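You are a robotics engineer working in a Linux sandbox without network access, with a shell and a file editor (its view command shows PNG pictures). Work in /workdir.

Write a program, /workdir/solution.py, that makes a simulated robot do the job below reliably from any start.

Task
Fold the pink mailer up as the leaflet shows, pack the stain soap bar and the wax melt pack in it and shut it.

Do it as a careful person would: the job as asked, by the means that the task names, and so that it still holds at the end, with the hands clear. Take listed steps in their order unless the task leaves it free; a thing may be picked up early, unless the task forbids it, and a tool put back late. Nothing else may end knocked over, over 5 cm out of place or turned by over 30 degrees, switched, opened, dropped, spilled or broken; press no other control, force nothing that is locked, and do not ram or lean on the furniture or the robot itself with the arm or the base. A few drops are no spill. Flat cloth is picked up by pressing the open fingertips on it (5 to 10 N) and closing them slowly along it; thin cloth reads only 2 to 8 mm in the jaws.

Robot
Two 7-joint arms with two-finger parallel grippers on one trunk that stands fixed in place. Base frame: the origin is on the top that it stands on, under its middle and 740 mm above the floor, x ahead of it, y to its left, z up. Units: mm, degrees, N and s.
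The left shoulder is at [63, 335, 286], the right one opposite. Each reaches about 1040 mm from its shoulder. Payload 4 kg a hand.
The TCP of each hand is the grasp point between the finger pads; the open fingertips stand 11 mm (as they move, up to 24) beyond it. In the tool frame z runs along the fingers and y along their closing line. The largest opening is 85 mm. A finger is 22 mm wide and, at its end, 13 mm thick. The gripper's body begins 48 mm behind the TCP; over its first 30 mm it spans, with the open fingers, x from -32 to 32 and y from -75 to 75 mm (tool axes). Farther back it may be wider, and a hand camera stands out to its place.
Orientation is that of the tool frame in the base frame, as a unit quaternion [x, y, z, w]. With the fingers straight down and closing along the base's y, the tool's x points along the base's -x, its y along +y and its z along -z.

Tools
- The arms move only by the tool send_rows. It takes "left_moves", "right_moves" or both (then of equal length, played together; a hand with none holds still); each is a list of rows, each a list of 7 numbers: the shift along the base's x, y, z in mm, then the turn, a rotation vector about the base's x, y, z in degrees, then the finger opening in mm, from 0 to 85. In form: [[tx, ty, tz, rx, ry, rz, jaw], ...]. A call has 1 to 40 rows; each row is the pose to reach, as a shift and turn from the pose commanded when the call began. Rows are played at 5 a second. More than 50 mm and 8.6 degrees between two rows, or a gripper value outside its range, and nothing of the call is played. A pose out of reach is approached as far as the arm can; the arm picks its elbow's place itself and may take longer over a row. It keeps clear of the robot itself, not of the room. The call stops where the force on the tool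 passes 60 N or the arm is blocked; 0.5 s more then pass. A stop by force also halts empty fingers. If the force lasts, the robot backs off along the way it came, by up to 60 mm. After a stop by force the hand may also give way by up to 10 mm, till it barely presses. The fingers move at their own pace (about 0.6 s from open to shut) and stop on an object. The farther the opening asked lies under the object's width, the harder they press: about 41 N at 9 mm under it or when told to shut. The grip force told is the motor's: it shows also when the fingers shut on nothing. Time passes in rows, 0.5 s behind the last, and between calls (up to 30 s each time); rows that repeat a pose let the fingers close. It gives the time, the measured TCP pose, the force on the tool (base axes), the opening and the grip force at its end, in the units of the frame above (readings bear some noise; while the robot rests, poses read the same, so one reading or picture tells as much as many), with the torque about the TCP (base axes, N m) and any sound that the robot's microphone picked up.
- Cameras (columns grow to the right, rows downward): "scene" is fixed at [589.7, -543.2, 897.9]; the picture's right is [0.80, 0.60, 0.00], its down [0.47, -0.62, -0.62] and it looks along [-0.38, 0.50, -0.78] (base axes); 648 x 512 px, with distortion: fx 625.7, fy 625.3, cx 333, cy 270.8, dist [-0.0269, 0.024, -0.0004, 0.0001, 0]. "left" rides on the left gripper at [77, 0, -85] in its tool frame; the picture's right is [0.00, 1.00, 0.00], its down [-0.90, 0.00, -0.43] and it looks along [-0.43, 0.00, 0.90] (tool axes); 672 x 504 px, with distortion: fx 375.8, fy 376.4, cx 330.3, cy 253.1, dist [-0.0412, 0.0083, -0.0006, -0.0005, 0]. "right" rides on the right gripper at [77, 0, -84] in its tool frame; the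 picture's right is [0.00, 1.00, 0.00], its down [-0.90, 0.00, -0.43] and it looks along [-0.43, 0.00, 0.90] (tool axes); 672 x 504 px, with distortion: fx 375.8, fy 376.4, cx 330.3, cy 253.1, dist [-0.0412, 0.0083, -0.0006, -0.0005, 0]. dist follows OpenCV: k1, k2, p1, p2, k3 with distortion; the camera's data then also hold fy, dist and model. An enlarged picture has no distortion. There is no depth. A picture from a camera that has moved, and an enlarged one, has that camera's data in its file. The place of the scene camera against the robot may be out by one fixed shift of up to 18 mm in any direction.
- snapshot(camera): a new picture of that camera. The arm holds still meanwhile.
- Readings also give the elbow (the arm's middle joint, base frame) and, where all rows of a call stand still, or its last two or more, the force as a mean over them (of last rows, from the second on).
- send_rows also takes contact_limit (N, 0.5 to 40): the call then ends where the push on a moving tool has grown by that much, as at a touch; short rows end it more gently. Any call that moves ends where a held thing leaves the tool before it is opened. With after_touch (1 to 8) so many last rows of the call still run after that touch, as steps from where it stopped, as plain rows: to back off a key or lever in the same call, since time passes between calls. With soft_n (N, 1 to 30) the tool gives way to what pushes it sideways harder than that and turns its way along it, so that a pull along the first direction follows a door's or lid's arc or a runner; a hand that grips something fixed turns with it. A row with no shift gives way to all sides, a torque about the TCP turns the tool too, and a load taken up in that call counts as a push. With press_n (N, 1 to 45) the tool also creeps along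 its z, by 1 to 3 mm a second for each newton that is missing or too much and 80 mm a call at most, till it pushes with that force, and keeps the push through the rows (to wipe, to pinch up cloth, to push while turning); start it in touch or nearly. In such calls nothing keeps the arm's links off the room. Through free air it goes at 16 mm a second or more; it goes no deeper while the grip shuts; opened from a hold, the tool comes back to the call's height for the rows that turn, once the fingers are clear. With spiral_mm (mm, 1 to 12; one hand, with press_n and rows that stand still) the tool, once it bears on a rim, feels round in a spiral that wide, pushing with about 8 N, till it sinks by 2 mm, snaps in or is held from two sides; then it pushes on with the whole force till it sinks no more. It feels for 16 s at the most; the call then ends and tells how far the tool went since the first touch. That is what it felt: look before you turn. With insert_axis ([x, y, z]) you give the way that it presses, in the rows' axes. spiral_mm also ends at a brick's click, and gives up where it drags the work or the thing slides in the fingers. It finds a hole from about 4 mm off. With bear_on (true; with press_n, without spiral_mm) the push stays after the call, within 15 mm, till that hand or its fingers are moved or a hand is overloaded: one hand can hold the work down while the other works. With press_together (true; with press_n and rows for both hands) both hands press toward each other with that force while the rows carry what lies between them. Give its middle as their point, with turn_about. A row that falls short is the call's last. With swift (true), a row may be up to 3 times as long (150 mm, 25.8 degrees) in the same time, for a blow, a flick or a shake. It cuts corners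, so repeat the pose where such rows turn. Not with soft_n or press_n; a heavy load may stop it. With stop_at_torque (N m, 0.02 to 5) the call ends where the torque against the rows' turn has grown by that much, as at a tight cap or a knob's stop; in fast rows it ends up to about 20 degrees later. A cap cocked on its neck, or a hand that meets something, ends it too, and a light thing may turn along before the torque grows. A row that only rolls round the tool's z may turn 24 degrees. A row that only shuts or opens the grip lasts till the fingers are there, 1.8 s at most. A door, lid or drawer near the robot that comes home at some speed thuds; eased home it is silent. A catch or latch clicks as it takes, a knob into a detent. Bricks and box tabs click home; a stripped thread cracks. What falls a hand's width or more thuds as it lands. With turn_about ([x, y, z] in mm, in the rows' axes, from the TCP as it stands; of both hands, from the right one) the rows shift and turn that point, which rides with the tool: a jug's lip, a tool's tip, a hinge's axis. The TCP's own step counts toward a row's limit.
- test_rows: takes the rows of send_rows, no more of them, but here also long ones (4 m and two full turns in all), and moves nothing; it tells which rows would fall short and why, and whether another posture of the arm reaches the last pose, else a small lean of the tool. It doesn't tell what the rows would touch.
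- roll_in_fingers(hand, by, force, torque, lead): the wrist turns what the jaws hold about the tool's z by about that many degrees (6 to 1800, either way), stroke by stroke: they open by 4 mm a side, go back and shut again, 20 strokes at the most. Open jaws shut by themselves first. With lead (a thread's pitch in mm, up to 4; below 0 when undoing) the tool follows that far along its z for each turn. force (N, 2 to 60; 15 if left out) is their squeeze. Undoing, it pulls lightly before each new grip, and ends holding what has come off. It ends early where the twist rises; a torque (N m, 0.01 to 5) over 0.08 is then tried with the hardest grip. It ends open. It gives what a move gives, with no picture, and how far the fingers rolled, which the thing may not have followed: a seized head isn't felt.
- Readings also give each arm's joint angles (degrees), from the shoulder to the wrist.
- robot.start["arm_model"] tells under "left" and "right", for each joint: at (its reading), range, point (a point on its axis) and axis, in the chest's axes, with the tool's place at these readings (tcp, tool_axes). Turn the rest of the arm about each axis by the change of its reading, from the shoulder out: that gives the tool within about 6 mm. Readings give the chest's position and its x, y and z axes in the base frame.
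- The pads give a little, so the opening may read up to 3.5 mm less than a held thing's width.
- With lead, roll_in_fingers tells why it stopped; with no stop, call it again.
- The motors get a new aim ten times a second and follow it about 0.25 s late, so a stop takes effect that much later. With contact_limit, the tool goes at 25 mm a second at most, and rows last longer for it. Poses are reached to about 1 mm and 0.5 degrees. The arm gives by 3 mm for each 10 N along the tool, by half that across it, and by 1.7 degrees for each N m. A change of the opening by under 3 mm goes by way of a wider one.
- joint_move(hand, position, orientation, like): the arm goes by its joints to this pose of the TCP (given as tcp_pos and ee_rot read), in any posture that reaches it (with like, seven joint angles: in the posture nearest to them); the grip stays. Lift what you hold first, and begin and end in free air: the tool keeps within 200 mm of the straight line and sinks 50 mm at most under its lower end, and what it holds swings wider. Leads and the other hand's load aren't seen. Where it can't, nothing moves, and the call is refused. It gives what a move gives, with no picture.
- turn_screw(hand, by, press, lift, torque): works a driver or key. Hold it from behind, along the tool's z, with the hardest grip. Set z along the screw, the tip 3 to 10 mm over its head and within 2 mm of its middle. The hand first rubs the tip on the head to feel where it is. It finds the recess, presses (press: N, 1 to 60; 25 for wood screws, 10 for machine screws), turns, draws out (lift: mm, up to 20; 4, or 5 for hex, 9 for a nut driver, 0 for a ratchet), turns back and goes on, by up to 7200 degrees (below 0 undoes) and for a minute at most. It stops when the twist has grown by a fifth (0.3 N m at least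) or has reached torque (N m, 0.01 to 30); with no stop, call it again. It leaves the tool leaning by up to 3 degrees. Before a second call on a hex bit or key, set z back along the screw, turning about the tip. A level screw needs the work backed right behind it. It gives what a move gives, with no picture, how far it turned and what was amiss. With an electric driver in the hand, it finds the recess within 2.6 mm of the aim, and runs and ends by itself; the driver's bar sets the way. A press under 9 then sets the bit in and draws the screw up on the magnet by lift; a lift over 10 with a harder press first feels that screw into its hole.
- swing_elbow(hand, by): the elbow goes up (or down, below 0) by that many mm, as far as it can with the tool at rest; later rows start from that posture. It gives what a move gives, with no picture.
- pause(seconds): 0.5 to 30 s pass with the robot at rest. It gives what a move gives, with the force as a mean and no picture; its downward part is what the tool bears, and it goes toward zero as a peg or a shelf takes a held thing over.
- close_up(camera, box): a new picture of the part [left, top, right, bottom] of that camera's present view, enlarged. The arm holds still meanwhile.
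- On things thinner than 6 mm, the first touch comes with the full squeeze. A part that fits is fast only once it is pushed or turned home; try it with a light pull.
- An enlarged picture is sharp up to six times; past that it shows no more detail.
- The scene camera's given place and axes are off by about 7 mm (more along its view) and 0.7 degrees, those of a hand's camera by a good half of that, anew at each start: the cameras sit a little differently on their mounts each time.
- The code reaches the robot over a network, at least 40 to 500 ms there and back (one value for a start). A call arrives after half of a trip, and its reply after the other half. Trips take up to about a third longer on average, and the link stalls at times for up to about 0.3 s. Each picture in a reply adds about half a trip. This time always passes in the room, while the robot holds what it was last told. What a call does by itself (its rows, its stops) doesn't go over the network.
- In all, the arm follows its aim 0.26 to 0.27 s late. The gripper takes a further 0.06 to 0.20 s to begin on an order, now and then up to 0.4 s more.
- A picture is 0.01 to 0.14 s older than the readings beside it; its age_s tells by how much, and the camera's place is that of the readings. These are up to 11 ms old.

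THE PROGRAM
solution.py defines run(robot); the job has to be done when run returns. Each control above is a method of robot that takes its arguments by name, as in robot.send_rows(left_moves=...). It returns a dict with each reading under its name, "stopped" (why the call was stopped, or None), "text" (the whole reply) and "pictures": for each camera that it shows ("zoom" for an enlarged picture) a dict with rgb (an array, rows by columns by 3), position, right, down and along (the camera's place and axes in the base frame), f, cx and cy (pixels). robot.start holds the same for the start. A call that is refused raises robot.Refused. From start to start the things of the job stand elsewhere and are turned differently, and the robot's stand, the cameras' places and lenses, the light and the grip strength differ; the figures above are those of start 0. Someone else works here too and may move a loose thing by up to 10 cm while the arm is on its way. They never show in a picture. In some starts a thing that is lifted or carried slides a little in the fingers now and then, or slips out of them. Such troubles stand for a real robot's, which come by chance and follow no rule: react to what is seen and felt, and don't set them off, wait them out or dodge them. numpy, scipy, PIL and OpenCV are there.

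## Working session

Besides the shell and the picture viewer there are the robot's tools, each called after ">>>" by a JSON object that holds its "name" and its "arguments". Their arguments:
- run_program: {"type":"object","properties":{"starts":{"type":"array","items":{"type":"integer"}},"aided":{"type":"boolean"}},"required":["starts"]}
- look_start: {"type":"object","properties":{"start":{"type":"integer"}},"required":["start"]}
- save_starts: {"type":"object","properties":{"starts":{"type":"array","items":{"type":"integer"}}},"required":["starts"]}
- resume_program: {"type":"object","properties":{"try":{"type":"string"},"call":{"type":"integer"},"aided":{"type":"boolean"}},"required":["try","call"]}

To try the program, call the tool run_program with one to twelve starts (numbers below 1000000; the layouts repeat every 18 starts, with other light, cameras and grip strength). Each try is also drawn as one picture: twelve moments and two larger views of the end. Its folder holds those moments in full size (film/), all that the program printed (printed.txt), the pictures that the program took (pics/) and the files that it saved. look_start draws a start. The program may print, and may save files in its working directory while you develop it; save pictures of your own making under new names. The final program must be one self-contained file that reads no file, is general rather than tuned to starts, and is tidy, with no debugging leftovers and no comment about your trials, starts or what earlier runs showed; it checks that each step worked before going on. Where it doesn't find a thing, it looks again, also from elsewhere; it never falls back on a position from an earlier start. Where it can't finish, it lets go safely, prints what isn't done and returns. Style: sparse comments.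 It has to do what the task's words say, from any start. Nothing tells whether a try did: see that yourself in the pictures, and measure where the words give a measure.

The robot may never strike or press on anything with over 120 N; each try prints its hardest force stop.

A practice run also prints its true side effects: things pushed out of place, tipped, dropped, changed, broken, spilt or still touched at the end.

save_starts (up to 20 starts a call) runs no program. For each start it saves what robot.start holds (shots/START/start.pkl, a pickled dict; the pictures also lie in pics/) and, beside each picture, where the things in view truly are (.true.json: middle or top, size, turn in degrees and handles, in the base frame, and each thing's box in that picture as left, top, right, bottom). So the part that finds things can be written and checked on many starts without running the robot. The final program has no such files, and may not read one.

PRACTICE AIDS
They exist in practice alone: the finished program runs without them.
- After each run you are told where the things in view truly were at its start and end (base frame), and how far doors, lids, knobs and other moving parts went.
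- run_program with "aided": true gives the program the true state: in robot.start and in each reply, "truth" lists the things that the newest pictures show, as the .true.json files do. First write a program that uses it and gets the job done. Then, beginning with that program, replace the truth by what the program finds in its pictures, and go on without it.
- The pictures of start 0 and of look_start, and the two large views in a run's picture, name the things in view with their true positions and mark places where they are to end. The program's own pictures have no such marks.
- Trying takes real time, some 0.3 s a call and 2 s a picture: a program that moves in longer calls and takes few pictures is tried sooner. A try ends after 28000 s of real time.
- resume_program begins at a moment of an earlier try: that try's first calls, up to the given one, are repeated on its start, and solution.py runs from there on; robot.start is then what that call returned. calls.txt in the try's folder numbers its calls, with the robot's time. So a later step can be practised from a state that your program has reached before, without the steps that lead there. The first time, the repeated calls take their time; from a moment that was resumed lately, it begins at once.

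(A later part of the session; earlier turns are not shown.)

```bash
cd /workdir; grep -nE "PLAN" runs/095_start16[13]/log.txt runs/093_start16[13]/log.txt | cut -c1-420; awk '/PLAN/{p=1} p' runs/095_start163/log.txt | cut -c1-230 | head -75
```

```text
runs/095_start161/log.txt:51:PLAN cpu 30 115 {'walls': ([282.0, 181.0, 82.0], 13), 'ears': ([308.0, 333.0, 98.0], 18), 'sides': ([296.0, 183.0, 82.0], 0), 'bend': ([262.0, 13.0, 97.0], 7), 'shut': ([274.0, 80.0, 91.0], 96), 'tilt': ([311.0, 175.0, 109.0], 120)}
runs/095_start163/log.txt:52:PLAN cpu 34 125 {'walls': ([288.0, 129.0, 87.0], 95), 'ears': ([266.0, -285.0, 106.0], 119), 'sides': ([297.0, 105.0, 87.0], 0), 'bend': ([222.0, -41.0, 102.0], 16), 'shut': ([286.0, -15.0, 90.0], 0), 'tilt': ([308.0, 181.0, 110.0], 125)}
runs/093_start161/log.txt:53:PLAN cpu 37 122 {'walls': ([283.0, 137.0, 85.0], 9), 'ears': ([297.0, 348.0, 105.0], 68), 'sides': ([297.0, 136.0, 85.0], 0), 'bend': ([212.0, -31.0, 102.0], 44), 'shut': ([278.0, -25.0, 88.0], 52), 'tilt': ([308.0, 181.0, 110.0], 125)}
runs/093_start163/log.txt:55:PLAN cpu 37 131 {'walls': ([286.0, 151.0, 84.0], 0), 'ears': ([266.0, -285.0, 106.0], 119), 'sides': ([306.0, 132.0, 84.0], 0), 'bend': ([219.0, -35.0, 101.0], 10), 'shut': ([287.0, -0.0, 90.0], 0), 'tilt': ([305.0, 178.0, 109.0], 253)}
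PLAN cpu 34 125 {'walls': ([288.0, 129.0, 87.0], 95), 'ears': ([266.0, -285.0, 106.0], 119), 'sides': ([297.0, 105.0, 87.0], 0), 'bend': ([222.0, -41.0, 102.0], 16), 'shut': ([286.0, -15.0, 90.0], 0), 'tilt': ([308.0, 181.0, 110.0
###### clear stain soap bar 73
#74 t169 r tip[260,348,71] e[0.8,-1.3,-0.1] F[-0.0,-0.9,-0.1] w78.5 q[-26,27,11,128,5,43,22] 
  == #75 green [218,-492,350] q0.98 s0.5 err[1.5,1.2] -0.1 tilt0 
#76 t170 r tip[261,349,55] e[0.3,-0.9,-0.9] F[0.0,-0.3,0.6] w78.5 q[-26,30,11,129,5,40,22] 
#77 t173 r tip[260,350,16] e[-0.7,-0.2,-0.1] F[0.7,-0.2,0.5] w78.5 q[-27,36,10,130,4,32,22] 
#78 t175 r tip[262,347,6] e[-0.7,-0.2,-0.2] F[0.0,-0.1,0.2] w0.1 q[-27,36,10,130,4,32,22] 
#79 t176 r tip[262,347,42] e[-0.4,0.0,1.0] F[1.3,-0.1,-1.5] w0.1 q[-26,30,11,129,5,39,22] 
LETGO 79 the stain soap bar was not caught ['clear', 'park', 'pick', 'require']
#80 t177 l tip[-163,-14,342] e[1.0,0.1,0.1] F[0.0,0.0,-0.6] w0.0 q[61,6,15,90,-2,84,11] 
#81 t179 l tip[-164,-13,382] e[-0.3,0.9,-0.3] F[-0.1,-0.4,-0.3] w0.0 q[61,6,14,83,-2,92,12] 
#82 t180 r tip[262,347,42] e[0.1,0.1,1.0] F[-0.0,0.3,-0.5] w0.1 q[-26,30,11,129,5,39,22] 
#83 t182 r tip[254,358,97] e[-0.1,0.2,-0.5] F[-0.2,-0.9,-0.4] w0.1 q[-25,23,11,124,5,52,21] 
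  == #86 pink [182,-58,222] q1.00 s0.4 err[0.5,-0.2] -0.1 tilt0 
#87 t186 r tip[257,492,239] e[1.1,0.5,0.9] F[-0.6,-0.2,-0.7] w0.1 q[-30,11,19,103,-4,67,4] 
  == #90 green [150,-495,350] q0.00 s10.0 err[-0.1,1.0] -2.0 tilt0 
  == #90 green [510,-685,315] q0.00 s10.0 err[-383.1,139.0] -37.0 tilt0 
  == #90 green [150,-495,350] q0.00 s10.0 err[-0.1,1.0] -2.0 tilt0 
#91 t195 l tip[-440,-69,236] e[0.1,-0.8,-0.7] F[1.3,0.4,0.7] w0.0 q[-10,18,-22,96,7,68,122] 
  == #94 green [150,-493,350] q0.67 s9.9 err[-0.2,-1.1] -1.5 tilt0 
  == #94 green [575,-710,325] q0.00 s10.0 err[-450.9,154.7] -27.0 tilt0 
  == #94 green [150,-493,350] q0.67 s9.9 err[-0.2,-1.1] -1.5 tilt0 
#95 t205 r tip[-11,405,238] e[-0.9,-0.7,0.4] F[0.7,-0.7,1.0] w0.1 q[14,15,22,98,-6,68,-136] 
  == #98 green [265,-870,275] q0.00 s10.0  
  == #98 green [515,850,255] q0.00 s10.0  
  == #98 green [520,-835,220] q0.00 s10.0  
   route r True spare 32 31 31 rows 19 top 267 cpu 0.3
#99 t214 l tip[-408,-40,237] e[1.3,-0.4,-0.3] F[0.1,-0.6,0.2] w0.0 q[-5,18,-23,95,8,68,115] 
   elbow l t216 [10, 17, -2, 95, 1, 68, 123]   moved 2.2
#101 t220 l tip[196,-95,258] e[0.6,0.6,-3.0] F[-0.9,0.2,-0.1] w0.0 q[87,23,-20,84,8,75,27] 
#102 t225 r tip[-228,-211,243] e[-14.1,27.6,-0.1] F[-0.6,0.2,-0.5] w0.1 q[74,43,-2,50,1,87,-156] 
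    ['right hand out of reach, approached as far as the arm can: row 18 (row 18: the arm would meet the other arm; short by 33.0 mm and 3.0 degrees)']
#103 t226 r tip[-228,-211,243] e[-13.4,26.7,0.4] F[0.8,-0.0,-1.2] w0.1 q[74,43,-2,50,1,87,-156] 
    ['right hand out of reach, approached as far as the arm can: row 1 (row 1: the arm would meet the other arm; short by 30.0 mm and 4.0 degrees)']
#104 t227 r tip[-228,-211,243] e[-12.5,25.6,0.5] F[0.3,-0.4,-0.4] w0.1 q[74,43,-2,50,1,87,-156] 
    ['right hand out of reach, approached as far as the arm can: row 1 (row 1: the arm would meet the other arm; short by 29.0 mm and 7.0 degrees)']
#105 t228 l tip[196,-96,284] e[0.1,1.0,-1.6] F[-0.4,-0.6,0.5] w0.0 q[87,22,-20,81,8,79,27] 
#106 t230 r tip[-228,-211,243] e[-14.3,27.9,0.3] F[0.2,-0.4,0.7] w0.1 q[74,43,-2,50,1,87,-156] 
    ['right hand out of reach, approached as far as the arm can: row 2 (row 2: the arm would meet the other arm; short by 31.0 mm and 3.0 degrees)']
#107 t231 r tip[-228,-213,243] e[-13.6,25.4,0.2] F[-0.1,0.2,-0.4] w0.1 q[74,43,-2,49,1,87,-156] 
    ['right hand out of reach, approached as far as the arm can: row 1 (row 1: the arm would meet the other arm; short by 29.0 mm and 4.0 degrees)']
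#108 t232 r tip[-228,-212,243] e[-12.7,24.3,0.3] F[0.5,0.3,-1.4] w0.1 q[74,43,-2,49,1,87,-156] 
    ['right hand out of reach, approached as far as the arm can: row 1 (row 1: the arm would meet the other arm; short by 26.0 mm and 7.0 degrees)']
FAILED the right hand did not get to its place (out of reach)
LETGO 108 the right hand did not get to its place (out of reach) ['clear', 'park', 'pick', 'require', 'run', 'steps', 'handle', 'handle', 'seek', 'watch', 'travel', 'require']
#109 t233 l tip[196,-95,282] e[0.0,1.1,-1.2] F[-0.2,0.5,-0.3] w0.0 q[89,22,-18,81,7,79,28] 
#110 t234 l tip[195,-96,324] e[-0.4,-0.1,0.3] F[0.4,0.4,-0.2] w0.0 q[89,21,-18,74,6,86,28] 
#111 t236 r tip[-228,-212,243] e[0.0,0.0,0.1] F[0.2,0.0,0.2] w0.1 q[74,43,-2,49,1,87,-156] 
#112 t237 r tip[-228,-214,255] e[0.2,-1.3,-28.0] F[-0.1,0.1,0.1] w0.1 q[75,43,-2,47,1,90,-156] 
    ['right hand out of reach, approached as far as the arm can: row 2 (row 2: the arm would meet the other arm; short by 15.0 mm and 0.0 degrees)']
#113 t238 r tip[-229,-211,283] e[-0.1,0.9,-0.2] F[0.1,-0.3,0.2] w0.1 q[72,44,-3,41,-2,96,-154] 
```

```bash
cd /workdir; grep -nE "LETGO|FAILED|passed its limit|blocked|thud|######" runs/095_start161/log.txt | cut -c1-200; grep -E "pink" runs/095_start161/log.txt | head -60 | cut -c1-50 | awk '{printf "%s %s | ", $2, $4}'; echo; cat src/c_plan.py
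```

```text
52:###### clear stain soap bar 70
53:###### clear wax melt pack 70
66:###### raise_front [] 83
246:LETGO 242 the mailer could not be put where its front wall is in reach ['raise_front']
252:###### raise_front [] 249
414:###### raise_back [] 398
442:###### square_walls [] 428
472:###### turn_ears ['right'] 467
505:###### turn_ears ['left'] 511
525:###### first_side ['left'] 534
605:###### second_side ['right'] 629
679:###### square_front [] 706
689:###### pack stain soap bar 723
706:###### pack wax melt pack 741
724:###### place_tray ['bend'] 760
726:###### bend_wing ['right'] 763
743:###### bend_wing ['left'] 782
761:###### bend_flap ['left'] 803
776:###### place_tray ['shut'] 819
788:###### shut [] 837
#70 [57,-163,271] | #93 [56,-136,289] | #101 [57,-129,297] | #113 [64,-110,306] | #121 [64,-110,306] | #130 [64,-110,306] | #138 [64,-111,306] | #146 [65,-111,307] | #154 [65,-111,307] | #163 [64,-111,307] | #171 [64,-111,307] | #179 [64,-112,308] | #187 [64,-112,308] | #199 [64,-112,308] | #207 [64,-112,308] | #215 [64,-112,308] | #225 [64,-112,308] | #234 [64,-112,308] | #242 [64,-112,308] | #249 [64,-112,308] | #272 [63,-112,309] | #280 [63,-112,309] | #289 [63,-112,309] | #298 [64,-112,309] | #306 [63,-113,309] | #315 [64,-113,309] | #326 [63,-113,309] | #335 [63,-113,309] | #344 [63,-113,309] | #353 [63,-113,310] | #370 [55,-126,330] | #378 [54,-126,329] | #386 [55,-126,329] | #398 [54,-125,329] | #398 [54,-125,329] | #407 [58,-125,329] | #411 [313,171,469] | #428 [311,176,470] | #432 [282,178,442] | #441 [284,178,441] | #445 [283,179,442] | #454 [283,177,442] | #467 [282,177,442] | #473 [279,177,442] | #477 [307,333,458] | #486 [309,335,457] | #490 [307,335,458] | #499 [308,334,458] | #511 [308,338,458] | #520 [308,336,458] | #534 [308,336,458] | #540 [305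,335,458] | #545 [297,184,443] | #554 [299,184,442] | #559 [299,184,442] | #568 [295,188,440] | #568 [299,187,442] | #592 [295,171,442] | #601 [295,171,442] | #607 [295,173,443] | 
# ---------------------------------------------------------------- planning

CELL, CORNER, CELLS = 12, np.array([-400, -1000, 0]), (125, 167, 70)
NOTHING = np.zeros((0, 3)), np.zeros(0)
LEAFLET_WIDTH, LEAFLET_HEIGHT, LEAFLET_SLOPE = 420, 268, 0.55
SILL_HEIGHT, SILL_DEPTH, CLUTTER_HEIGHT = 385, 68, 120


def squeeze(spare, wanted=20):
    """A cost that begins where less than wanted is to spare."""
    return np.maximum(wanted - spare, 0) ** 2


def wound(hand, path):
    """The cost of a path on which the wrist would roll past its stop."""
    return 5000 * (np.abs(np.diff(posture(hand, path)[..., 6])) > 290).sum(-1)


def counted(points):
    cells = np.int32(np.round((points - CORNER) / CELL))
    cells = cells[((cells >= 0) & (cells < CELLS)).all(1)]
    return np.bincount(np.ravel_multi_index(cells.T, CELLS), minlength=np.prod(CELLS)).reshape(CELLS)


def depth_in(mask):
    return np.float32(CELL * np.where(mask, ndimage.distance_transform_edt(mask) - 0.5, 0.5 - ndimage.distance_transform_edt(~mask)))


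def hull(mask, outline=cv2.convexHull):
    return cv2.fillConvexPoly(np.zeros(mask.shape, np.uint8), np.int32(outline(np.int32(np.argwhere(mask)[:, ::-1]))), 1) > 0


def without_specks(mask, least):
    pieces = ndimage.label(mask, np.ones([3] * mask.ndim))[0]
    return mask & (np.bincount(pieces.ravel())[pieces] >= least)


def leaflet_among(points):
    """Points all over the leaning leaflet, of which only the printed parts are among these."""
    def fullest(values, width):
        values = np.sort(values)
        counts = np.searchsorted(values, values + width) - np.arange(len(values))
        return counts.max(), values[counts.argmax()] + width / 2

    def seen(way):
        return Frame(0, 0, way).local(points) - np.outer(points[:, 2], (0, LEAFLET_SLOPE, 0))

    if len(points) < 100:
        return NOTHING[0]
    (_, depth), way = max((fullest(seen(way)[:, 1], 22), way) for way in range(360))
    u, v, z = seen(way).T
    on = np.abs(v - depth) < 11
    on &= np.abs(u - fullest(u[on], LEAFLET_WIDTH + CELL)[1]) < LEAFLET_WIDTH / 2 + CELL
    if on.sum() < 100 or z[on].std() < 30:
        return NOTHING[0]
    u, z = grid(np.arange(u[on].max() - LEAFLET_WIDTH, u[on].min() + LEAFLET_WIDTH, 4), range(0, LEAFLET_HEIGHT, 4)).T
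    return Frame(0, 0, way).world(vec(u, depth + LEAFLET_SLOPE * z, z))


@cache
def stand_field():
    x, y, z = [np.float32(low + CELL * np.arange(n)) for low, n in zip(CORNER, CELLS)]
    field = np.full(CELLS, np.float32(1e3))
    for a, b, c, radius in np.float32(np.c_[STAND]):
        field = np.minimum(field, np.sqrt((x[:, None, None] - a) ** 2 + (y[:, None] - b) ** 2 + (z - c) ** 2) - radius)
    # Flat card slides under the robot's feet.
    return np.where(z < 20, np.maximum(field, 14), field)


class Room:
    """Distances from the table's edge and from all that stands fixed. What was not seen to be free counts as taken."""

    def __init__(self, clouds, visited, loose=NOTHING):
        """clouds: the stereo points, each lot with its camera's place; visited: where the arms were; loose: the things of the job."""
        def cover(points, margin=0):
            mask = counted(points * [1, 1, 0])[..., 0] > 0
            return ndimage.distance_transform_edt(~mask) * CELL <= margin if mask.any() else mask

        points = np.concatenate([cloud for cloud, _ in clouds])
        floor = np.concatenate([(eye + (p - eye) * (eye[2] / (eye[2] - p[:, 2:])))[np.abs(p[:, 2] + 740) < 70] for p, eye in clouds])
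        floor = without_specks(ndimage.binary_opening(cover(floor, 12), iterations=2), 70)
        table = ndimage.binary_opening(cover(points[np.abs(points[:, 2]) < 12]) & ~cover(loose[0], 15), iterations=2)
        pieces = ndimage.label(ndimage.binary_dilation(table, iterations=4) | cover(loose[0], 15))[0]
        table = table & (pieces == np.bincount(pieces[table], minlength=1).argmax()) | cover(np.zeros((1, 3)), 45)
        self.edge = depth_in(hull(table))
        free = hull(table | floor | cover(loose[0], 40) | cover(visited[0], 90))

        solid = without_specks((counted(points[points[:, 2] > 30]) >= 3) & ~cover(loose[0], 30)[..., None], 6)
        solid |= counted(leaflet_among(CORNER + CELL * np.argwhere(solid & (self.edge > 20)[..., None]))) > 0
        # Something may stand on a corner of the table that was not seen.
        corners = hull(table, lambda cells: cv2.boxPoints(cv2.minAreaRect(cells))) & (self.edge < 0) & ~floor & ~cover(loose[0], 120)
        solid[..., CLUTTER_HEIGHT // CELL] |= ndimage.binary_opening(corners, iterations=2)
        solid = np.maximum.accumulate(solid[..., ::-1], -1)[..., ::-1]
        # A sill is too plain to show, so it is allowed for on every wall.
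        free = depth_in(free)[..., None] > SILL_DEPTH * (CELL * np.arange(CELLS[2]) > SILL_HEIGHT)
        free |= cover(np.array(list(SHOULDER.values())), 110)[..., None]
        self.field = np.minimum(depth_in(free & ~solid) - 5, stand_field())

    def clearance(self, body):
        cells = np.moveaxis((body[0] - CORNER) / CELL, -1, 0)
        return (ndimage.map_coordinates(self.field, cells, order=1, mode="nearest") - body[1]).min(-1)

    def support(self, points):
        """How far these points lie within the table's edge."""
        return ndimage.map_coordinates(self.edge, columns((points - CORNER) / CELL)[:2], order=1, mode="nearest")[..., 0]


def paced(poses_at, length):
    """The shares of a way that cut it into even rows."""
    t = np.linspace(0, 1, 41)
    p, R, _ = poses_at(t)
    effort = np.r_[0, np.cumsum(np.maximum(norm(np.diff(p, axis=0)) / length, norm(turn_of(R[1:] @ inverse(R[:-1]))) * 5.4 / length) + 1e-6)]
    return np.interp(np.linspace(0, effort[-1], int(effort[-1]) + 2), effort, t)


class Planner:
    """Finds places for the hands and the mailer, and ways between them, that keep clear of everything."""

    def __init__(self, arms, things):
        self.arms, self.things, self.mailer, self.room = arms, things, things[0], None

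    def clearance(self, hand, pose, avoid):
        centres, radii = arm_balls(hand, reachable(hand, pose))
        body = centres[..., :-3, :], radii[:-3]
        return np.minimum.reduce([self.room.clearance(body), gap(body, avoid), gap_above(SHOULDER[OTHER[hand]], body)])

    def spare(self, hand, pose, avoid=NOTHING):
        return np.minimum(leeway(hand, pose), self.clearance(hand, pose, avoid))

    def other_arm(self, hand, margin=8):
        centres, radii = self.arms.body(OTHER[hand])
        return centres, radii + margin

    def standing(self, *ignored):
        centres, radii = joined(NOTHING, *[thing.balls() for thing in self.things if thing not in ignored])
        return centres[centres[:, 2] > 8], radii[centres[:, 2] > 8]

    def route(self, hand, goal, height, avoid, load=None):
        """Up to this height or more, round the shoulder with the wrist rolling the way its range allows, and down; and whether that is free."""
        def parts(pose, q):
            (heading, lean), w, rolled = heading_and_lean(pose[1]), wrist(hand, pose)[:2], -SIGN[hand] * (q[6] + q[4] * cos(q[5]))
            return w, lean, rolled + wrap(heading - bearing(w) - rolled)

        start = self.arms.aim[hand]
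        (w0, lean0, roll0), (w1, lean1, roll1) = parts(start, self.arms.joints(hand)), parts(goal, posture(hand, goal))

        def poses(detours, t):
            rise, out_bow, way_bow, out_wave, way_wave, lean_x, lean_y = columns(detours)
            bow, wave = sin(180 * t), sin(360 * t)
            z = np.maximum(start[0][2], height + np.abs(rise)) * (1 - t) + np.maximum(goal[0][2], height + np.abs(rise)) * t
            lean = [a + (b - a) * t + more / 6 * bow for a, b, more in zip(lean0, lean1, (lean_x, lean_y))]
            along = HAND * orient(0, lean)[..., 2]
            nearest = np.sqrt(np.maximum(NEAREST ** 2 - (z - along[..., 2] - SHOULDER[hand][2]) ** 2, 0))
            out = np.maximum(norm(w0) * (1 - t) + norm(w1) * t + out_bow * bow + out_wave * wave, nearest)
            way = bearing(w0) * (1 - t) + bearing(w1) * t + (way_bow * bow + way_wave * wave) / 7
            p = (SHOULDER[hand] + along) * [1, 1, 0] + vec(out * cos(way), out * sin(way), z)
            return p, orient(way + roll0 + (roll1 - roll0) * t, lean), goal[2]

        def spare(detours, samples=20):
            """What is to spare along the way, and the same less a berth that widens with the distance from its ends."""
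            path = poses(detours, np.linspace(0, 1, samples))
            reach, clear = leeway(hand, path), self.clearance(hand, path, avoid)
            if load:
                body = path[0][..., None, :] + held @ inverse(path[1]), np.full(3, 32.0)
                reach, clear = np.minimum(reach, self.room.support(path[0]) - 15), np.minimum(clear, gap(body, avoid))
            berth = np.minimum(np.minimum(*[norm((path[0] - end[0])[..., :2]) for end in (start, goal)]) / 4, 18)
            return np.minimum(reach, clear), np.minimum(reach, clear - berth)

        def cost(detours):
            free, wide = spare(detours)
            return (squeeze(wide) + 10 * squeeze(free, 4)).mean(-1) + (detours ** 2).sum(-1) / 400

        lengthwise = start[1][:, 0] * [1, 1, 0] / norm(start[1][:2, 0]) @ start[1]
        held, detour = tip_depth(50) * UP + np.outer((-28, 0, 28), lengthwise), np.zeros(7)
        ends = spare(detour)[0][[0, -1]]
        wished, needed = np.minimum(np.linspace(*ends, 20) + 20 * sin(np.linspace(0, 180, 20)), 10) - 2, min(*ends, 0)
        for which, wanted, far in ((1, wished, 160), (0, needed, 280)):
            if (spare(detour)[which] < wanted).any():
                sides = np.array([-1, -0.45, 0, 0.45, 1]) * far
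                detour = search(cost, [detour, *grid(sides[2:], sides, sides, *[[0]] * 4)], np.full(7, far / 4), 9, 40)[0]
        path = poses(detour, paced(lambda t: poses(detour, t), 44))
        top = unstacked(reachable(hand, path))
        return [opened(top[0], start[2]), *top[1:], goal], spare(detour, 70)[0].min() > needed - 9

    def cleared_route(self, hand, goal, height, avoid, load, margin):
        """A route that the other hand has left. If that one is hemmed in, this one first draws back to its own side."""
        for hemmed_in in (False, True):
            if hemmed_in:
                self.make_way(hand, self.other_arm(hand), wanted=np.inf, outwards=[3])
            path, free = self.route(hand, goal, height, avoid, load)
            require(free, f"there was no free way for the {hand} hand")
            with suppress(Failed):
                self.make_way(OTHER[hand], thinned(arm_balls(hand, stacked(path))), wanted=16 + margin)
                return path
        raise Failed("the arms were in each other's way")

    def travel(self, hand, goal, height, load=None, avoid=None, alone=False):
        """alone: the other hand is idle and makes way. Where the robot finds its arms too close, a lower and wider way is tried."""
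        avoid = self.standing(load) if avoid is None else avoid
        self.unflip(hand, avoid)
        for height, margin in ((height, 8), (min(height, 60), 25)):
            if alone:
                path = self.cleared_route(hand, goal, height, avoid, load, margin)
            else:
                path, free = self.route(hand, goal, height, joined(avoid, self.other_arm(hand, margin)), load)
                free = free or self.spare(hand, stacked(path[:-1]), joined(avoid, self.other_arm(hand, 0))).min() > -3
                require(free, f"there was no free way for the {hand} hand")
            trouble = self.go({hand: path}, 46, avoid, carrying=bool(load))
            if trouble != "out of reach":
                break
        require(not trouble, f"the {hand} hand did not get to its place ({trouble})")

    def go(self, paths, step=25.0, avoid=None, **options):
        """Plays the paths, tending the elbows, and dodges where the robot is in its own way. avoid is given in free air only."""
        rows, dodges = self.arms.rows(paths, step), 0
        while any(rows.values()):
            count = min(self.safe_rows(hand, r, avoid) for hand, r in rows.items())
            trouble = self.arms.go({hand: r[:count] for hand, r in rows.items()}, step + 1, **options)
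            later = {hand: r[count:] for hand, r in rows.items()}
            if trouble:
                if not self.arms.barred or dodges == 2:
                    return trouble
                dodges += 1
                later = {hand: self.dodged(hand, r + later[hand]) for hand, r in self.arms.barred.items()}
                for hand in HANDS:
                    if norm(self.arms.force(hand)) < 12:
                        self.raise_elbow(hand)
            rows = self.arms.rows(later, step + 1)
        return None

    def safe_rows(self, hand, rows, avoid):
        """How many of these rows can be played before the elbow has to be raised; if that is at once, it is done first."""
        def spare(q):
            centres, radii = arm_balls(hand, poses, elbow_at(hand, q))
            arm = centres[:, -13:-3], radii[-13:-3]
            return np.minimum(self.room.clearance(arm), gap(arm, self.arms.body(OTHER[hand])))

        def count():
            q = drifted(hand, self.arms.joints(hand), rows)
            astray = (np.abs(q[:, 2]) > 24) & (avoid is not None)
            return np.argmax([*(astray | (spare(q) < wanted)), True])

        poses = stacked(rows)
        wanted = np.minimum(spare(posture(hand, poses)) - 6, 14)
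        if safe := count():
            return safe
        self.raise_elbow(hand, avoid)
        return max(count(), 3)

    def dodged(self, hand, rows):
        """These rows, leaning away from the part of the robot that this arm is nearest to."""
        (own, sizes), (centres, radii) = self.arms.body(hand), joined(STAND, self.arms.body(OTHER[hand]))
        offsets = own[6:-8, None] - centres
        away = offsets.reshape(-1, 3)[(norm(offsets) - sizes[6:-8, None] - radii).argmin()]
        return [reachable(hand, leaning(pose, away, 20)) for pose in rows]

    def raise_elbow(self, hand, avoid=None):
        """Takes the arm back to its upright posture: by its joints where the hand is free to swerve, else with the hand at rest."""
        now, upright = self.arms.joints(hand), posture(hand, self.arms.aim[hand])
        if avoid is not None and abs(now[2]) > 6:
            swerve = pose_at(hand, np.linspace(now, upright, 9), self.arms.aim[hand][2])
            if swerve[0][:, 2].min() > 60 and self.spare(hand, swerve, joined(avoid, self.other_arm(hand))).min() > 6:
                self.arms.take_posture(hand, upright)
        if norm(elbow_at(hand, self.arms.joints(hand)) - elbow_at(hand, upright)) > 40:
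            with suppress(self.arms.robot.Refused):
                self.arms.call("swing_elbow", hand=hand, by=300)

    def unflip(self, hand, avoid):
        """A wrist that has come to bend backward is turned round, with the hand in line with the forearm."""
        (p, R, jaw), q = self.arms.aim[hand], self.arms.joints(hand)
        if q[5] < 0 and abs(q[4]) > 90:
            above, way = p + max(150 - p[2], 0) * UP, bearing(wrist(hand, (p, R)))
            poses = np.tile(above, (14, 1)), orient(heading_and_lean(R)[0], np.outer((-cos(way), -sin(way)), range(0, 70, 5))), jaw
            costs = posture(hand, poses)[:, 5] ** 2 + 5 * squeeze(self.spare(hand, poses, joined(avoid, self.other_arm(hand))), 12)
            pose = unstacked(poses)[costs.argmin()]
            require(not self.arms.go({hand: [(above, R, jaw), pose]}), f"the {hand} wrist could not be turned round")
            self.arms.take_posture(hand, posture(hand, pose))

    def free_pose(self, hand, wish, avoid):
        """An upright pose in free air that keeps wish(x, y, z, heading, roll) low, and its cost."""
        def parts(points):
            way, out, z, roll = np.transpose(points)
            return SHOULDER[hand][0] + out * cos(way), SHOULDER[hand][1] + out * sin(way), z, way + roll, roll

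        def cost(points):
            pose = tip(*parts(points)[:4])
            return (3 * squeeze(self.spare(hand, pose, avoid), 35) + 20 * squeeze(posture(hand, pose)[:, 1], 12)
                    + 3 * squeeze(points[:, 2], 150) + wish(*parts(points)))

        starts = grid(range(-120, 121, 20), range(290, 660, 60), (160, 240, 320), (-105, 0, 105))
        best, least = search(cost, starts, (10, 30, 30, 30))
        return tip(*parts(best)[:4]), least

    def make_way(self, hand, body, avoid=None, height=150, wanted=24, outwards=(0.3, 1, 3)):
        """Takes this hand away if it is near this body."""
        def wish(x, y, z, heading, roll):
            return norm(vec(x, y, z) - p) + np.abs(wrap(heading - bearing(R[:, 0]))) - outward * SIGN[hand] * y

        if gap(self.arms.body(hand), body) < wanted:
            (p, R, _), avoid, other = self.arms.aim[hand], self.standing() if avoid is None else avoid, self.other_arm(hand)
            if self.spare(hand, (np.r_[p[:2], max(p[2], height)], R, 0), other) < 0:
                height = 60
            for outward in outwards:
                goal = self.free_pose(hand, wish, joined(body, self.standing(), other))[0]
                if self.route(hand, goal, height, joined(avoid, other))[1]:
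                    break
            self.travel(hand, goal, height, avoid=avoid)

    def crowding(self, places, card, rests, avoid=NOTHING):
        """The cost of card in this shape at these places; rests are its points that must be over the table."""
        frames = Frame(*columns(places))
        body = frames.world(card[0]), card[1] - 5
        return (squeeze(np.minimum(self.room.clearance(body), gap(body, avoid)))
                + squeeze(self.room.support(frames.world(vec(*np.transpose(rests), 0))).min(-1), 35))

    def strain(self, places, hand, poses, hold):
        """The cost of this hand's going through these poses while the other is at hold, with the mailer at these places."""
        frames = Frame(*columns(places))
        poses = {hand: frames.place(stacked(poses), SIGN[hand]), OTHER[hand]: frames.place(hold, -SIGN[hand])}
        arms = [(centres[..., 8:-2:2, :], radii[8:-2:2]) for centres, radii in (arm_balls(h, poses[h]) for h in HANDS)]
        crossed = squeeze((poses["left"][0] - poses["right"][0])[..., 1], -70)
        return (sum(squeeze(self.spare(h, poses[h])) for h in HANDS) + squeeze(between(*arms)) + crossed).max(-1) + wound(hand, poses[hand])

    def slide(self, hand, grip, start, goal, card, avoid):
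        """A way for the mailer from place to place in this grip, given in its frame, and its cost."""
        def places(detours, t):
            way = np.r_[goal[:2] - start[:2], wrap(goal[2] - start[2])] + detours[..., None, :1] * [0, 0, 360]
            bends = detours[..., None, 1:4] * sin(180 * t)[:, None] + detours[..., None, 4:] * sin(360 * t)[:, None]
            return start + way * t[:, None] + bends * [1, 1, 0.3]

        def poses(path):
            return Frame(*columns(path)[..., 0]).place(grip, SIGN[hand])

        def cost(detours):
            path = places(detours, np.linspace(0, 1, 18))
            costs = self.crowding(path, card, [(0, 65)], avoid) + squeeze(self.spare(hand, poses(path)))
            return costs.mean(-1) + costs.max(-1) / 2 + wound(hand, poses(path)) + norm(np.diff(path, axis=-2) * [1, 1, 3]).sum(-1) / 8

        rounds = {0, -np.sign(wrap(goal[2] - start[2])) * (abs(wrap(goal[2] - start[2])) > 90)}
        detour, least = search(cost, grid(rounds, *[(-130, 0, 130)] * 3, *[[0]] * 3), [0] + [50] * 6, 10, 24)
        return places(detour, paced(lambda t: poses(places(detour, t)), 24)), least
```

```bash
cd /workdir; sed -n '66,128p' runs/095_start161/log.txt | grep -v -E "route|elbow" | cut -c1-135; echo ...; sed -n '364,400p' runs/095_start161/log.txt | grep -v -E "route|elbow"| cut -c1-135;  grep -E "pink" runs/093_start161/log.txt | head -14 | cut -c1-50 | awk '{printf "%s %s | ", $2, $4}'
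```

```text
###### raise_front [] 83
#84 t188 l tip[-311,399,86] e[1.4,-0.4,0.8] F[-0.6,-0.3,0.5] w0.0 q[18,32,-24,111,39,44,85] 
#86 t195 l tip[1,0,13] e[2.2,-0.4,0.1] F[0.2,0.1,0.5] w0.0 q[80,46,-17,96,18,41,74] 
#87 t198 r tip[-2,240,13] e[-0.6,-0.5,0.2] F[-0.7,-0.2,0.2] w0.0 q[40,30,5,135,-9,16,-26] 
#88 t200 l tip[1,0,3] e[1.2,-0.1,6.6] F[-3.0,0.6,12.6] w0.0 q[80,47,-16,96,18,40,73] 
#88 t200 r tip[-2,240,3] e[-0.8,-0.3,6.6] F[2.0,-2.3,19.0] w0.0 q[39,32,4,135,-9,13,-26] 
#89 t207 l tip[1,3,2] e[0.3,-0.5,6.5] F[-2.0,1.4,13.2] w0.0 q[86,43,-6,102,7,35,42] 
#89 t207 r tip[-91,226,3] e[3.0,2.6,6.8] F[6.6,2.3,15.8] w0.0 q[63,38,0,116,1,26,-23] 
#90 t209 l tip[-1,3,101] e[-1.4,-0.0,-0.3] F[0.1,-0.8,0.3] w0.0 q[85,33,-7,98,5,49,44] 
#90 t209 r tip[-91,225,100] e[1.9,0.3,-0.7] F[0.0,0.4,0.0] w0.0 q[62,26,-1,112,1,43,-22] 
  == #93 pink [56,-136,289] q0.99 s0.4 err[-0.1,0.3] -0.2 tilt0 
#94 t223 l tip[-2,1,12] e[-1.9,0.2,-0.7] F[-0.1,-0.1,0.3] w0.0 q[96,42,9,102,-10,37,-10] 
#95 t225 r tip[106,190,10] e[0.8,0.1,-2.9] F[0.9,-0.8,-0.4] w0.0 q[32,30,-5,137,6,16,22] 
#96 t227 l tip[-1,0,3] e[-0.4,0.0,6.6] F[-5.0,1.6,14.4] w0.0 q[96,43,9,102,-11,35,-10] 
#96 t227 r tip[105,190,3] e[-0.1,-0.3,6.6] F[2.4,-1.3,22.7] w0.0 q[33,32,-4,138,6,13,22] 
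#97 t234 l tip[0,5,3] e[2.0,-1.7,6.6] F[-1.3,-1.5,14.2] w0.0 q[104,43,22,105,-26,37,-41] 
#97 t234 r tip[-34,223,3] e[2.6,2.3,6.9] F[8.1,1.8,16.4] w0.0 q[54,38,-11,116,16,30,33] 
#98 t236 l tip[-1,6,99] e[0.9,-0.9,-1.5] F[-0.0,-0.5,0.7] w0.0 q[108,34,27,100,-19,50,-47] 
#98 t236 r tip[-36,221,101] e[0.6,0.4,0.1] F[-0.4,0.4,-0.2] w0.0 q[50,27,-17,111,11,46,37] 
  == #101 pink [57,-129,297] q0.98 s0.6 err[-0.7,1.0] -0.4 tilt0 
#102 t253 r tip[222,314,195] e[-0.5,1.1,0.2] F[-0.3,-0.1,-0.7] w0.0 q[10,19,-14,102,5,60,84] 
#104 t258 l tip[60,243,13] e[-1.2,2.2,0.4] F[0.1,0.0,0.3] w0.0 q[60,42,1,101,-1,37,-39] 
#105 t261 r tip[173,72,150] e[1.1,-0.8,1.0] F[-0.6,-0.7,0.8] w0.0 q[16,5,-23,133,7,57,88] 
#107 t265 r tip[60,-1,14] e[1.1,-1.2,1.0] F[-1.1,0.5,-1.0] w0.0 q[56,35,-13,141,0,26,94] 
#108 t267 l tip[60,242,3] e[-1.1,1.2,6.6] F[-2.8,-0.3,13.4] w0.0 q[60,43,1,102,-1,35,-39] 
#108 t267 r tip[60,0,4] e[1.0,-0.2,8.2] F[0.4,-0.3,26.8] w0.0 q[57,37,-12,141,1,24,93] 
#109 t275 l tip[-91,213,3] e[8.3,1.6,6.6] F[8.6,3.1,16.6] w0.0 q[69,31,7,140,-24,9,-69] 
#109 t275 r tip[58,24,4] e[3.5,-3.3,8.3] F[4.8,-5.9,26.6] w0.0 q[73,38,-12,131,22,36,105] 
#110 t277 l tip[-97,212,100] e[-1.2,0.9,-0.6] F[0.1,-0.9,-0.1] w0.0 q[84,13,24,135,-10,34,-82] 
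#110 t277 r tip[56,25,100] e[-0.7,-0.5,-1.0] F[-0.4,-0.5,-0.2] w0.0 q[67,23,-19,127,14,54,114] 
  == #113 pink [64,-110,306] q0.99 s0.5 err[0.4,0.6] 0.1 tilt0 
#114 t292 l tip[60,240,13] e[0.0,-0.8,-0.5] F[-0.5,-1.1,0.0] w0.0 q[69,39,19,110,-20,34,-73] 
#115 t296 r tip[61,-1,13] e[0.9,-1.1,0.2] F[-0.5,0.6,1.1] w0.0 q[59,36,-10,135,1,32,101] 
#116 t297 l tip[60,240,3] e[-0.1,-0.5,6.6] F[-3.7,-1.3,14.2] w0.0 q[68,40,18,111,-21,33,-72] 
#116 t297 r tip[61,0,5] e[0.3,-0.3,8.6] F[-1.5,0.6,26.1] w0.0 q[60,37,-10,135,1,30,100] 
#117 t303 l tip[-67,199,3] e[6.9,2.8,6.6] F[8.1,5.0,16.8] w0.0 q[80,33,21,135,-40,17,-97] 
#117 t303 r tip[71,3,5] e[0.7,-1.1,8.6] F[-1.5,-2.4,25.5] w0.0 q[74,37,-10,136,17,31,108] 
#118 t305 l tip[-75,195,100] e[-1.0,-0.2,-0.9] F[-0.1,-0.8,-0.1] w0.0 q[98,18,41,130,-20,39,-116] 
#118 t305 r tip[70,4,100] e[0.0,-0.3,-1.4] F[-0.1,0.4,-0.6] w0.0 q[67,20,-17,131,11,52,115] 
  == #121 pink [64,-110,306] q0.99 s0.4 err[0.1,0.2] 0.1 tilt0 
#123 t328 l tip[61,240,13] e[0.8,-0.6,-0.3] F[-0.1,0.8,0.3] w0.0 q[53,39,-5,110,7,33,-98] 
#124 t330 r tip[60,0,12] e[0.1,-0.1,-1.0] F[0.0,0.7,0.4] w0.0 q[62,36,-7,135,-2,32,105] 
#125 t332 l tip[60,240,3] e[0.4,-0.3,6.6] F[-4.5,-0.9,16.0] w0.0 q[53,40,-5,110,7,32,-98] 
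#125 t332 r tip[60,0,5] e[-0.1,-0.1,8.5] F[-1.5,-0.9,26.7] w0.0 q[62,37,-7,135,-2,30,104] 
#126 t338 l tip[-67,198,3] e[6.7,1.5,6.7] F[6.7,4.1,14.4] w0.0 q[69,32,5,134,-11,14,-127] 
#126 t338 r tip[71,3,5] e[0.1,-2.5,8.7] F[-1.0,-4.5,24.2] w0.0 q[76,37,-7,136,15,31,111] 
#127 t340 l tip[-75,197,101] e[-1.0,0.6,-0.3] F[-1.1,0.5,-0.2] w0.0 q[72,16,8,129,-4,36,-134] 
#127 t340 r tip[71,5,100] e[-0.0,-0.5,-0.7] F[-0.8,-0.3,0.3] w0.0 q[70,20,-13,131,9,52,118] 
  == #130 pink [64,-110,306] q0.99 s0.4 err[0.3,0.3] 0.3 tilt0 
#131 t357 l tip[60,242,14] e[0.4,1.2,0.6] F[0.5,-0.4,0.8] w0.0 q[56,39,0,110,1,33,-94] 
#132 t359 r tip[59,1,14] e[-0.9,0.9,1.1] F[0.1,-0.7,0.5] w0.0 q[63,35,-6,135,-4,32,107] 
#133 t361 l tip[59,241,3] e[-0.6,0.4,6.9] F[-3.4,0.8,13.5] w0.0 q[56,40,0,110,1,31,-94] 
#133 t361 r tip[60,1,5] e[-0.1,0.1,8.6] F[-0.4,-0.4,26.6] w0.0 q[63,37,-6,135,-4,30,106] 
#134 t367 l tip[-66,197,3] e[7.4,2.0,6.5] F[7.8,4.7,17.0] w0.0 q[70,32,7,134,-17,15,-121] 
#134 t367 r tip[70,2,4] e[-0.1,-1.1,8.3] F[-0.4,-2.4,24.7] w0.0 q[78,37,-4,135,12,31,114] 
#135 t369 l tip[-74,196,102] e[0.4,1.1,0.9] F[0.2,0.2,0.4] w0.0 q[78,16,16,129,-8,37,-129] 
#135 t369 r tip[70,4,100] e[-0.2,0.9,-1.3] F[-0.3,0.1,-0.2] w0.0 q[74,20,-8,131,8,52,120] 
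...
#348 t1194 r tip[60,1,5] e[-0.7,-0.1,8.5] F[0.3,-0.3,31.0] w0.0 q[71,36,5,135,-14,31,122] 
#349 t1200 l tip[-66,195,2] e[7.3,1.5,6.4] F[6.7,4.6,16.8] w0.0 q[77,33,14,134,-28,18,-114] 
#349 t1200 r tip[69,1,5] e[-0.7,0.1,8.7] F[0.6,0.3,24.8] w0.0 q[84,36,5,136,2,30,129] 
#350 t1202 l tip[-73,194,101] e[0.6,0.2,-0.5] F[-0.5,1.1,0.6] w0.0 q[87,17,25,129,-13,40,-128] 
#350 t1202 r tip[68,1,101] e[-1.4,-0.4,0.4] F[0.7,0.9,0.5] w0.0 q[85,19,5,132,3,51,129] 
  == #353 pink [63,-113,310] q0.99 s0.4 err[0.4,0.1] 0.4 tilt0 
#355 t1232 l tip[60,240,11] e[1.4,-1.0,-2.4] F[-0.3,0.3,-0.6] w0.0 q[54,39,-4,110,7,34,-103] 
#356 t1235 r tip[95,3,95] e[-0.2,-0.7,-0.4] F[0.0,-0.8,0.7] w0.0 q[88,18,23,136,-4,47,76] 
#358 t1240 r tip[121,6,89] e[0.3,0.7,-0.8] F[0.6,0.3,-0.4] w0.0 q[72,17,21,138,-8,45,3] 
#359 t1242 r tip[123,6,90] e[-0.3,0.3,0.2] F[0.0,-0.1,0.7] w0.0 q[72,17,23,138,-8,45,-3] 
#361 t1247 r tip[154,8,83] e[0.8,-0.4,-0.6] F[0.2,-1.0,0.3] w0.0 q[56,19,23,139,-12,44,-82] 
#363 t1252 r tip[180,1,15] e[-0.9,-0.5,1.8] F[-0.6,-0.1,-0.3] w0.0 q[37,34,16,142,-23,30,-139] 
#364 t1254 l tip[58,240,3] e[-0.2,-0.3,6.6] F[-4.7,0.2,17.7] w0.0 q[54,40,-4,111,7,32,-103] 
#364 t1254 r tip[180,2,6] e[-0.7,0.6,9.9] F[2.7,0.3,32.6] w0.0 q[36,36,15,142,-25,28,-138] 
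#365 t1258 l tip[49,236,3] e[4.7,0.2,6.6] F[4.4,2.2,12.9] w0.0 q[59,36,0,123,0,24,-116] 
#365 t1258 r tip[183,15,6] e[-0.8,-9.8,9.7] F[4.2,-15.4,34.4] w0.0 q[50,38,17,132,-13,36,-137] 
#366 t1261 l tip[4,222,2] e[6.6,-2.2,6.4] F[8.2,1.0,15.7] w0.0 q[69,32,4,134,-11,16,-131] 
#366 t1261 r tip[182,23,6] e[-0.5,-6.4,10.0] F[0.4,-9.8,30.0] w0.0 q[54,38,14,128,-8,37,-137] 
#367 t1263 l tip[-1,223,102] e[0.3,0.8,0.7] F[0.6,-0.6,-0.6] w0.0 q[72,16,7,128,-5,39,-137] 
#367 t1263 r tip[182,24,101] e[0.1,-1.6,-0.3] F[0.5,0.2,0.2] w0.0 q[58,23,19,125,-3,55,-141] 
  == #370 pink [55,-126,330] q1.00 s0.3 err[0.7,0.1] 0.1 tilt0 
#371 t1271 l tip[59,259,148] e[-0.0,0.9,-1.9] F[0.2,0.3,-0.7] w0.0 q[65,12,11,122,-3,47,-128] 
#372 t1275 r tip[48,31,98] e[0.6,0.2,0.1] F[-0.7,1.0,0.4] w0.0 q[44,18,-22,132,-4,43,-34] 
#374 t1279 r tip[7,23,64] e[-0.5,-1.7,1.0] F[0.6,0.8,0.4] w0.0 q[55,22,-16,138,-13,29,17] 
#375 t1288 l tip[-31,-161,79] e[-0.1,-0.8,-0.5] F[0.0,-0.4,0.3] w0.0 q[97,49,-8,70,7,62,15] 
  == #378 pink [54,-126,329] q0.96 s0.4 err[0.3,-0.4] -0.2 tilt0 
#379 t1292 r tip[7,25,16] e[-0.7,0.3,1.1] F[0.7,0.3,-0.3] w0.0 q[56,32,-16,141,-14,17,18] 
#381 t1294 r tip[8,25,4] e[0.4,0.0,9.4] F[3.4,-1.1,27.4] w0.0 q[56,34,-16,142,-14,13,18] 
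#382 t1296 r tip[8,25,4] e[0.4,-0.1,9.3] F[3.5,-1.3,34.0] w0.0 q[55,34,-17,142,-14,13,18] 
#72 [57,-163,271] | #108 [70,-140,290] | #117 [89,-123,323] | #126 [89,-124,323] | #134 [89,-124,323] | #146 [89,-124,323] | #154 [90,-123,323] | #154 [89,-125,323] | #154 [89,-125,323] | #159 [306,173,470] | #176 [304,178,471] | #180 [281,136,444] | #189 [284,135,443] | #193 [284,136,443] | 
```

```bash
cd /workdir; grep -n -A32 "    def spot" src/b_see.py; grep -n -A8 "    def shows" src/b_see.py; ls runs/095_start161/film | head -20; cat dry2.sh
```

```text
191:    def spot(self, thing, pictures):
192-        """Puts a thing that lies flat where the pictures, laid on the table, show it best."""
193-        y, x = np.meshgrid(np.arange(-900, 900, 5.0), np.arange(-300, 1000, 5.0))
194-        points = thing.outline(np.r_[0, 0, 0, thing.state[3:]])
195-        votes, reach = np.zeros(x.shape, np.float32), int(norm(points).max() / 5) + 1
196-        for picture in pictures:
197-            pixels = picture.project(vec(x, y, points[:, 2].max() * 0.7), self.mount(picture))[0]
198-            votes += np.nan_to_num(np.where(pixels[..., 0] > 0, 0.3, 0) + np.sign(sample(picture.field(thing.colour), pixels)))
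199-        found = []
200-        for yaw in range(0, 360, 5):
201-            mask = thing.paint((points @ rotz(yaw).T)[:, 1::-1] / 5 + reach, (2 * reach + 1,) * 2)
202-            _, score, _, at = cv2.minMaxLoc(cv2.filter2D(np.clip(votes, -1, 2), -1, np.float32(mask) / mask.sum(), borderType=0))
203-            found.append((score, x[at[::-1]], y[at[::-1]], yaw))
204-        thing.state[:3] = max(found)[1:]
205-
206-    def match(self, thing, pictures, doubt, *other_states):
207-        """Shifts and folds the thing till it covers what has its colour."""
208-        expected, corners, views = thing.state.copy(), ~thing.outward.any(1) | (np.arange(len(thing.owner)) % 5 == 0), []
209-        for picture in pictures:
210-            votes = np.nan_to_num(np.sign(picture.field(thing.colour)))
211-            patch = (4 * np.clip(norm(picture.position - thing.frame.origin), 200, 700) / picture.lens[0, 0]) ** 2
212-            views.append((picture, cv2.resize(votes, None, fx=0.25, fy=0.25, interpolation=cv2.INTER_AREA) * patch / 150))
213-
214-        def cost(states):
215-            costs, points = np.log1p(((states - expected) / (doubt + 1e-6)) ** 2).sum(-1), thing.outline(states, which=corners)
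216-            for picture, votes in views:
217-                for k, pixels in enumerate(picture.project(points, self.mount(picture))[0]):
218-                    costs[k] -= np.vdot(votes, thing.paint((pixels - 1.5) / 4, votes.shape[::-1], corners))
219-            return costs
220-
221-        thing.state = search(cost, [expected, *other_states], 2 * doubt, 9, 14 + 4 * np.count_nonzero(doubt))[0]
222-
223-    def shows(self, picture, thing):
223:    def shows(self, picture, thing):
224-        """Whether the thing's colour fills much of its place in this picture."""
225-        pixels = picture.project(thing.outline(thing.state), self.mount(picture))[0]
226-        place = thing.paint(pixels, picture.size) > 0
227-        return np.sum(picture.field(thing.colour)[place] > 0) > max(0.4 * place.sum(), 100)
228-
229-    def edges(self, thing, picture, reach):
230-        """For the thing's outline in this picture: its points, their normals, their pixels per mm, and how far out an edge is."""
231-        mount, field = self.mount(picture), picture.field(thing.colour)
00_0s.png
01_509s.png
02_1203s.png
03_1390s.png
04_1574s.png
05_1710s.png
06_1910s.png
07_1958s.png
08_2035s.png
09_2093s.png
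10_2105s.png
11_2182s.png
#!/bin/bash
# dry2.sh RUN_startN ... : dry runs in the rooms of real runs
cd /workdir; export OMP_NUM_THREADS=1 OPENBLAS_NUM_THREADS=1
echo "$@" | tr ' ' '\n' | xargs -P2 -I{} sh -c 'r={}; python3 dev/fake.py $(( ${r##*start} % 18 )) /workdir/runs/$r/room.pkl > /tmp/fake_$r.txt 2>&1'
for n in "$@"; do sed -e "s/[]'[]//g" -e 's/travel, travel/travel/' -e 's/\.0,/,/g' /tmp/fake_$n.txt | cut -c1-230 | head -${N:-12}; done
```

View /workdir/runs/095_start161/fit_146_pink.jpg

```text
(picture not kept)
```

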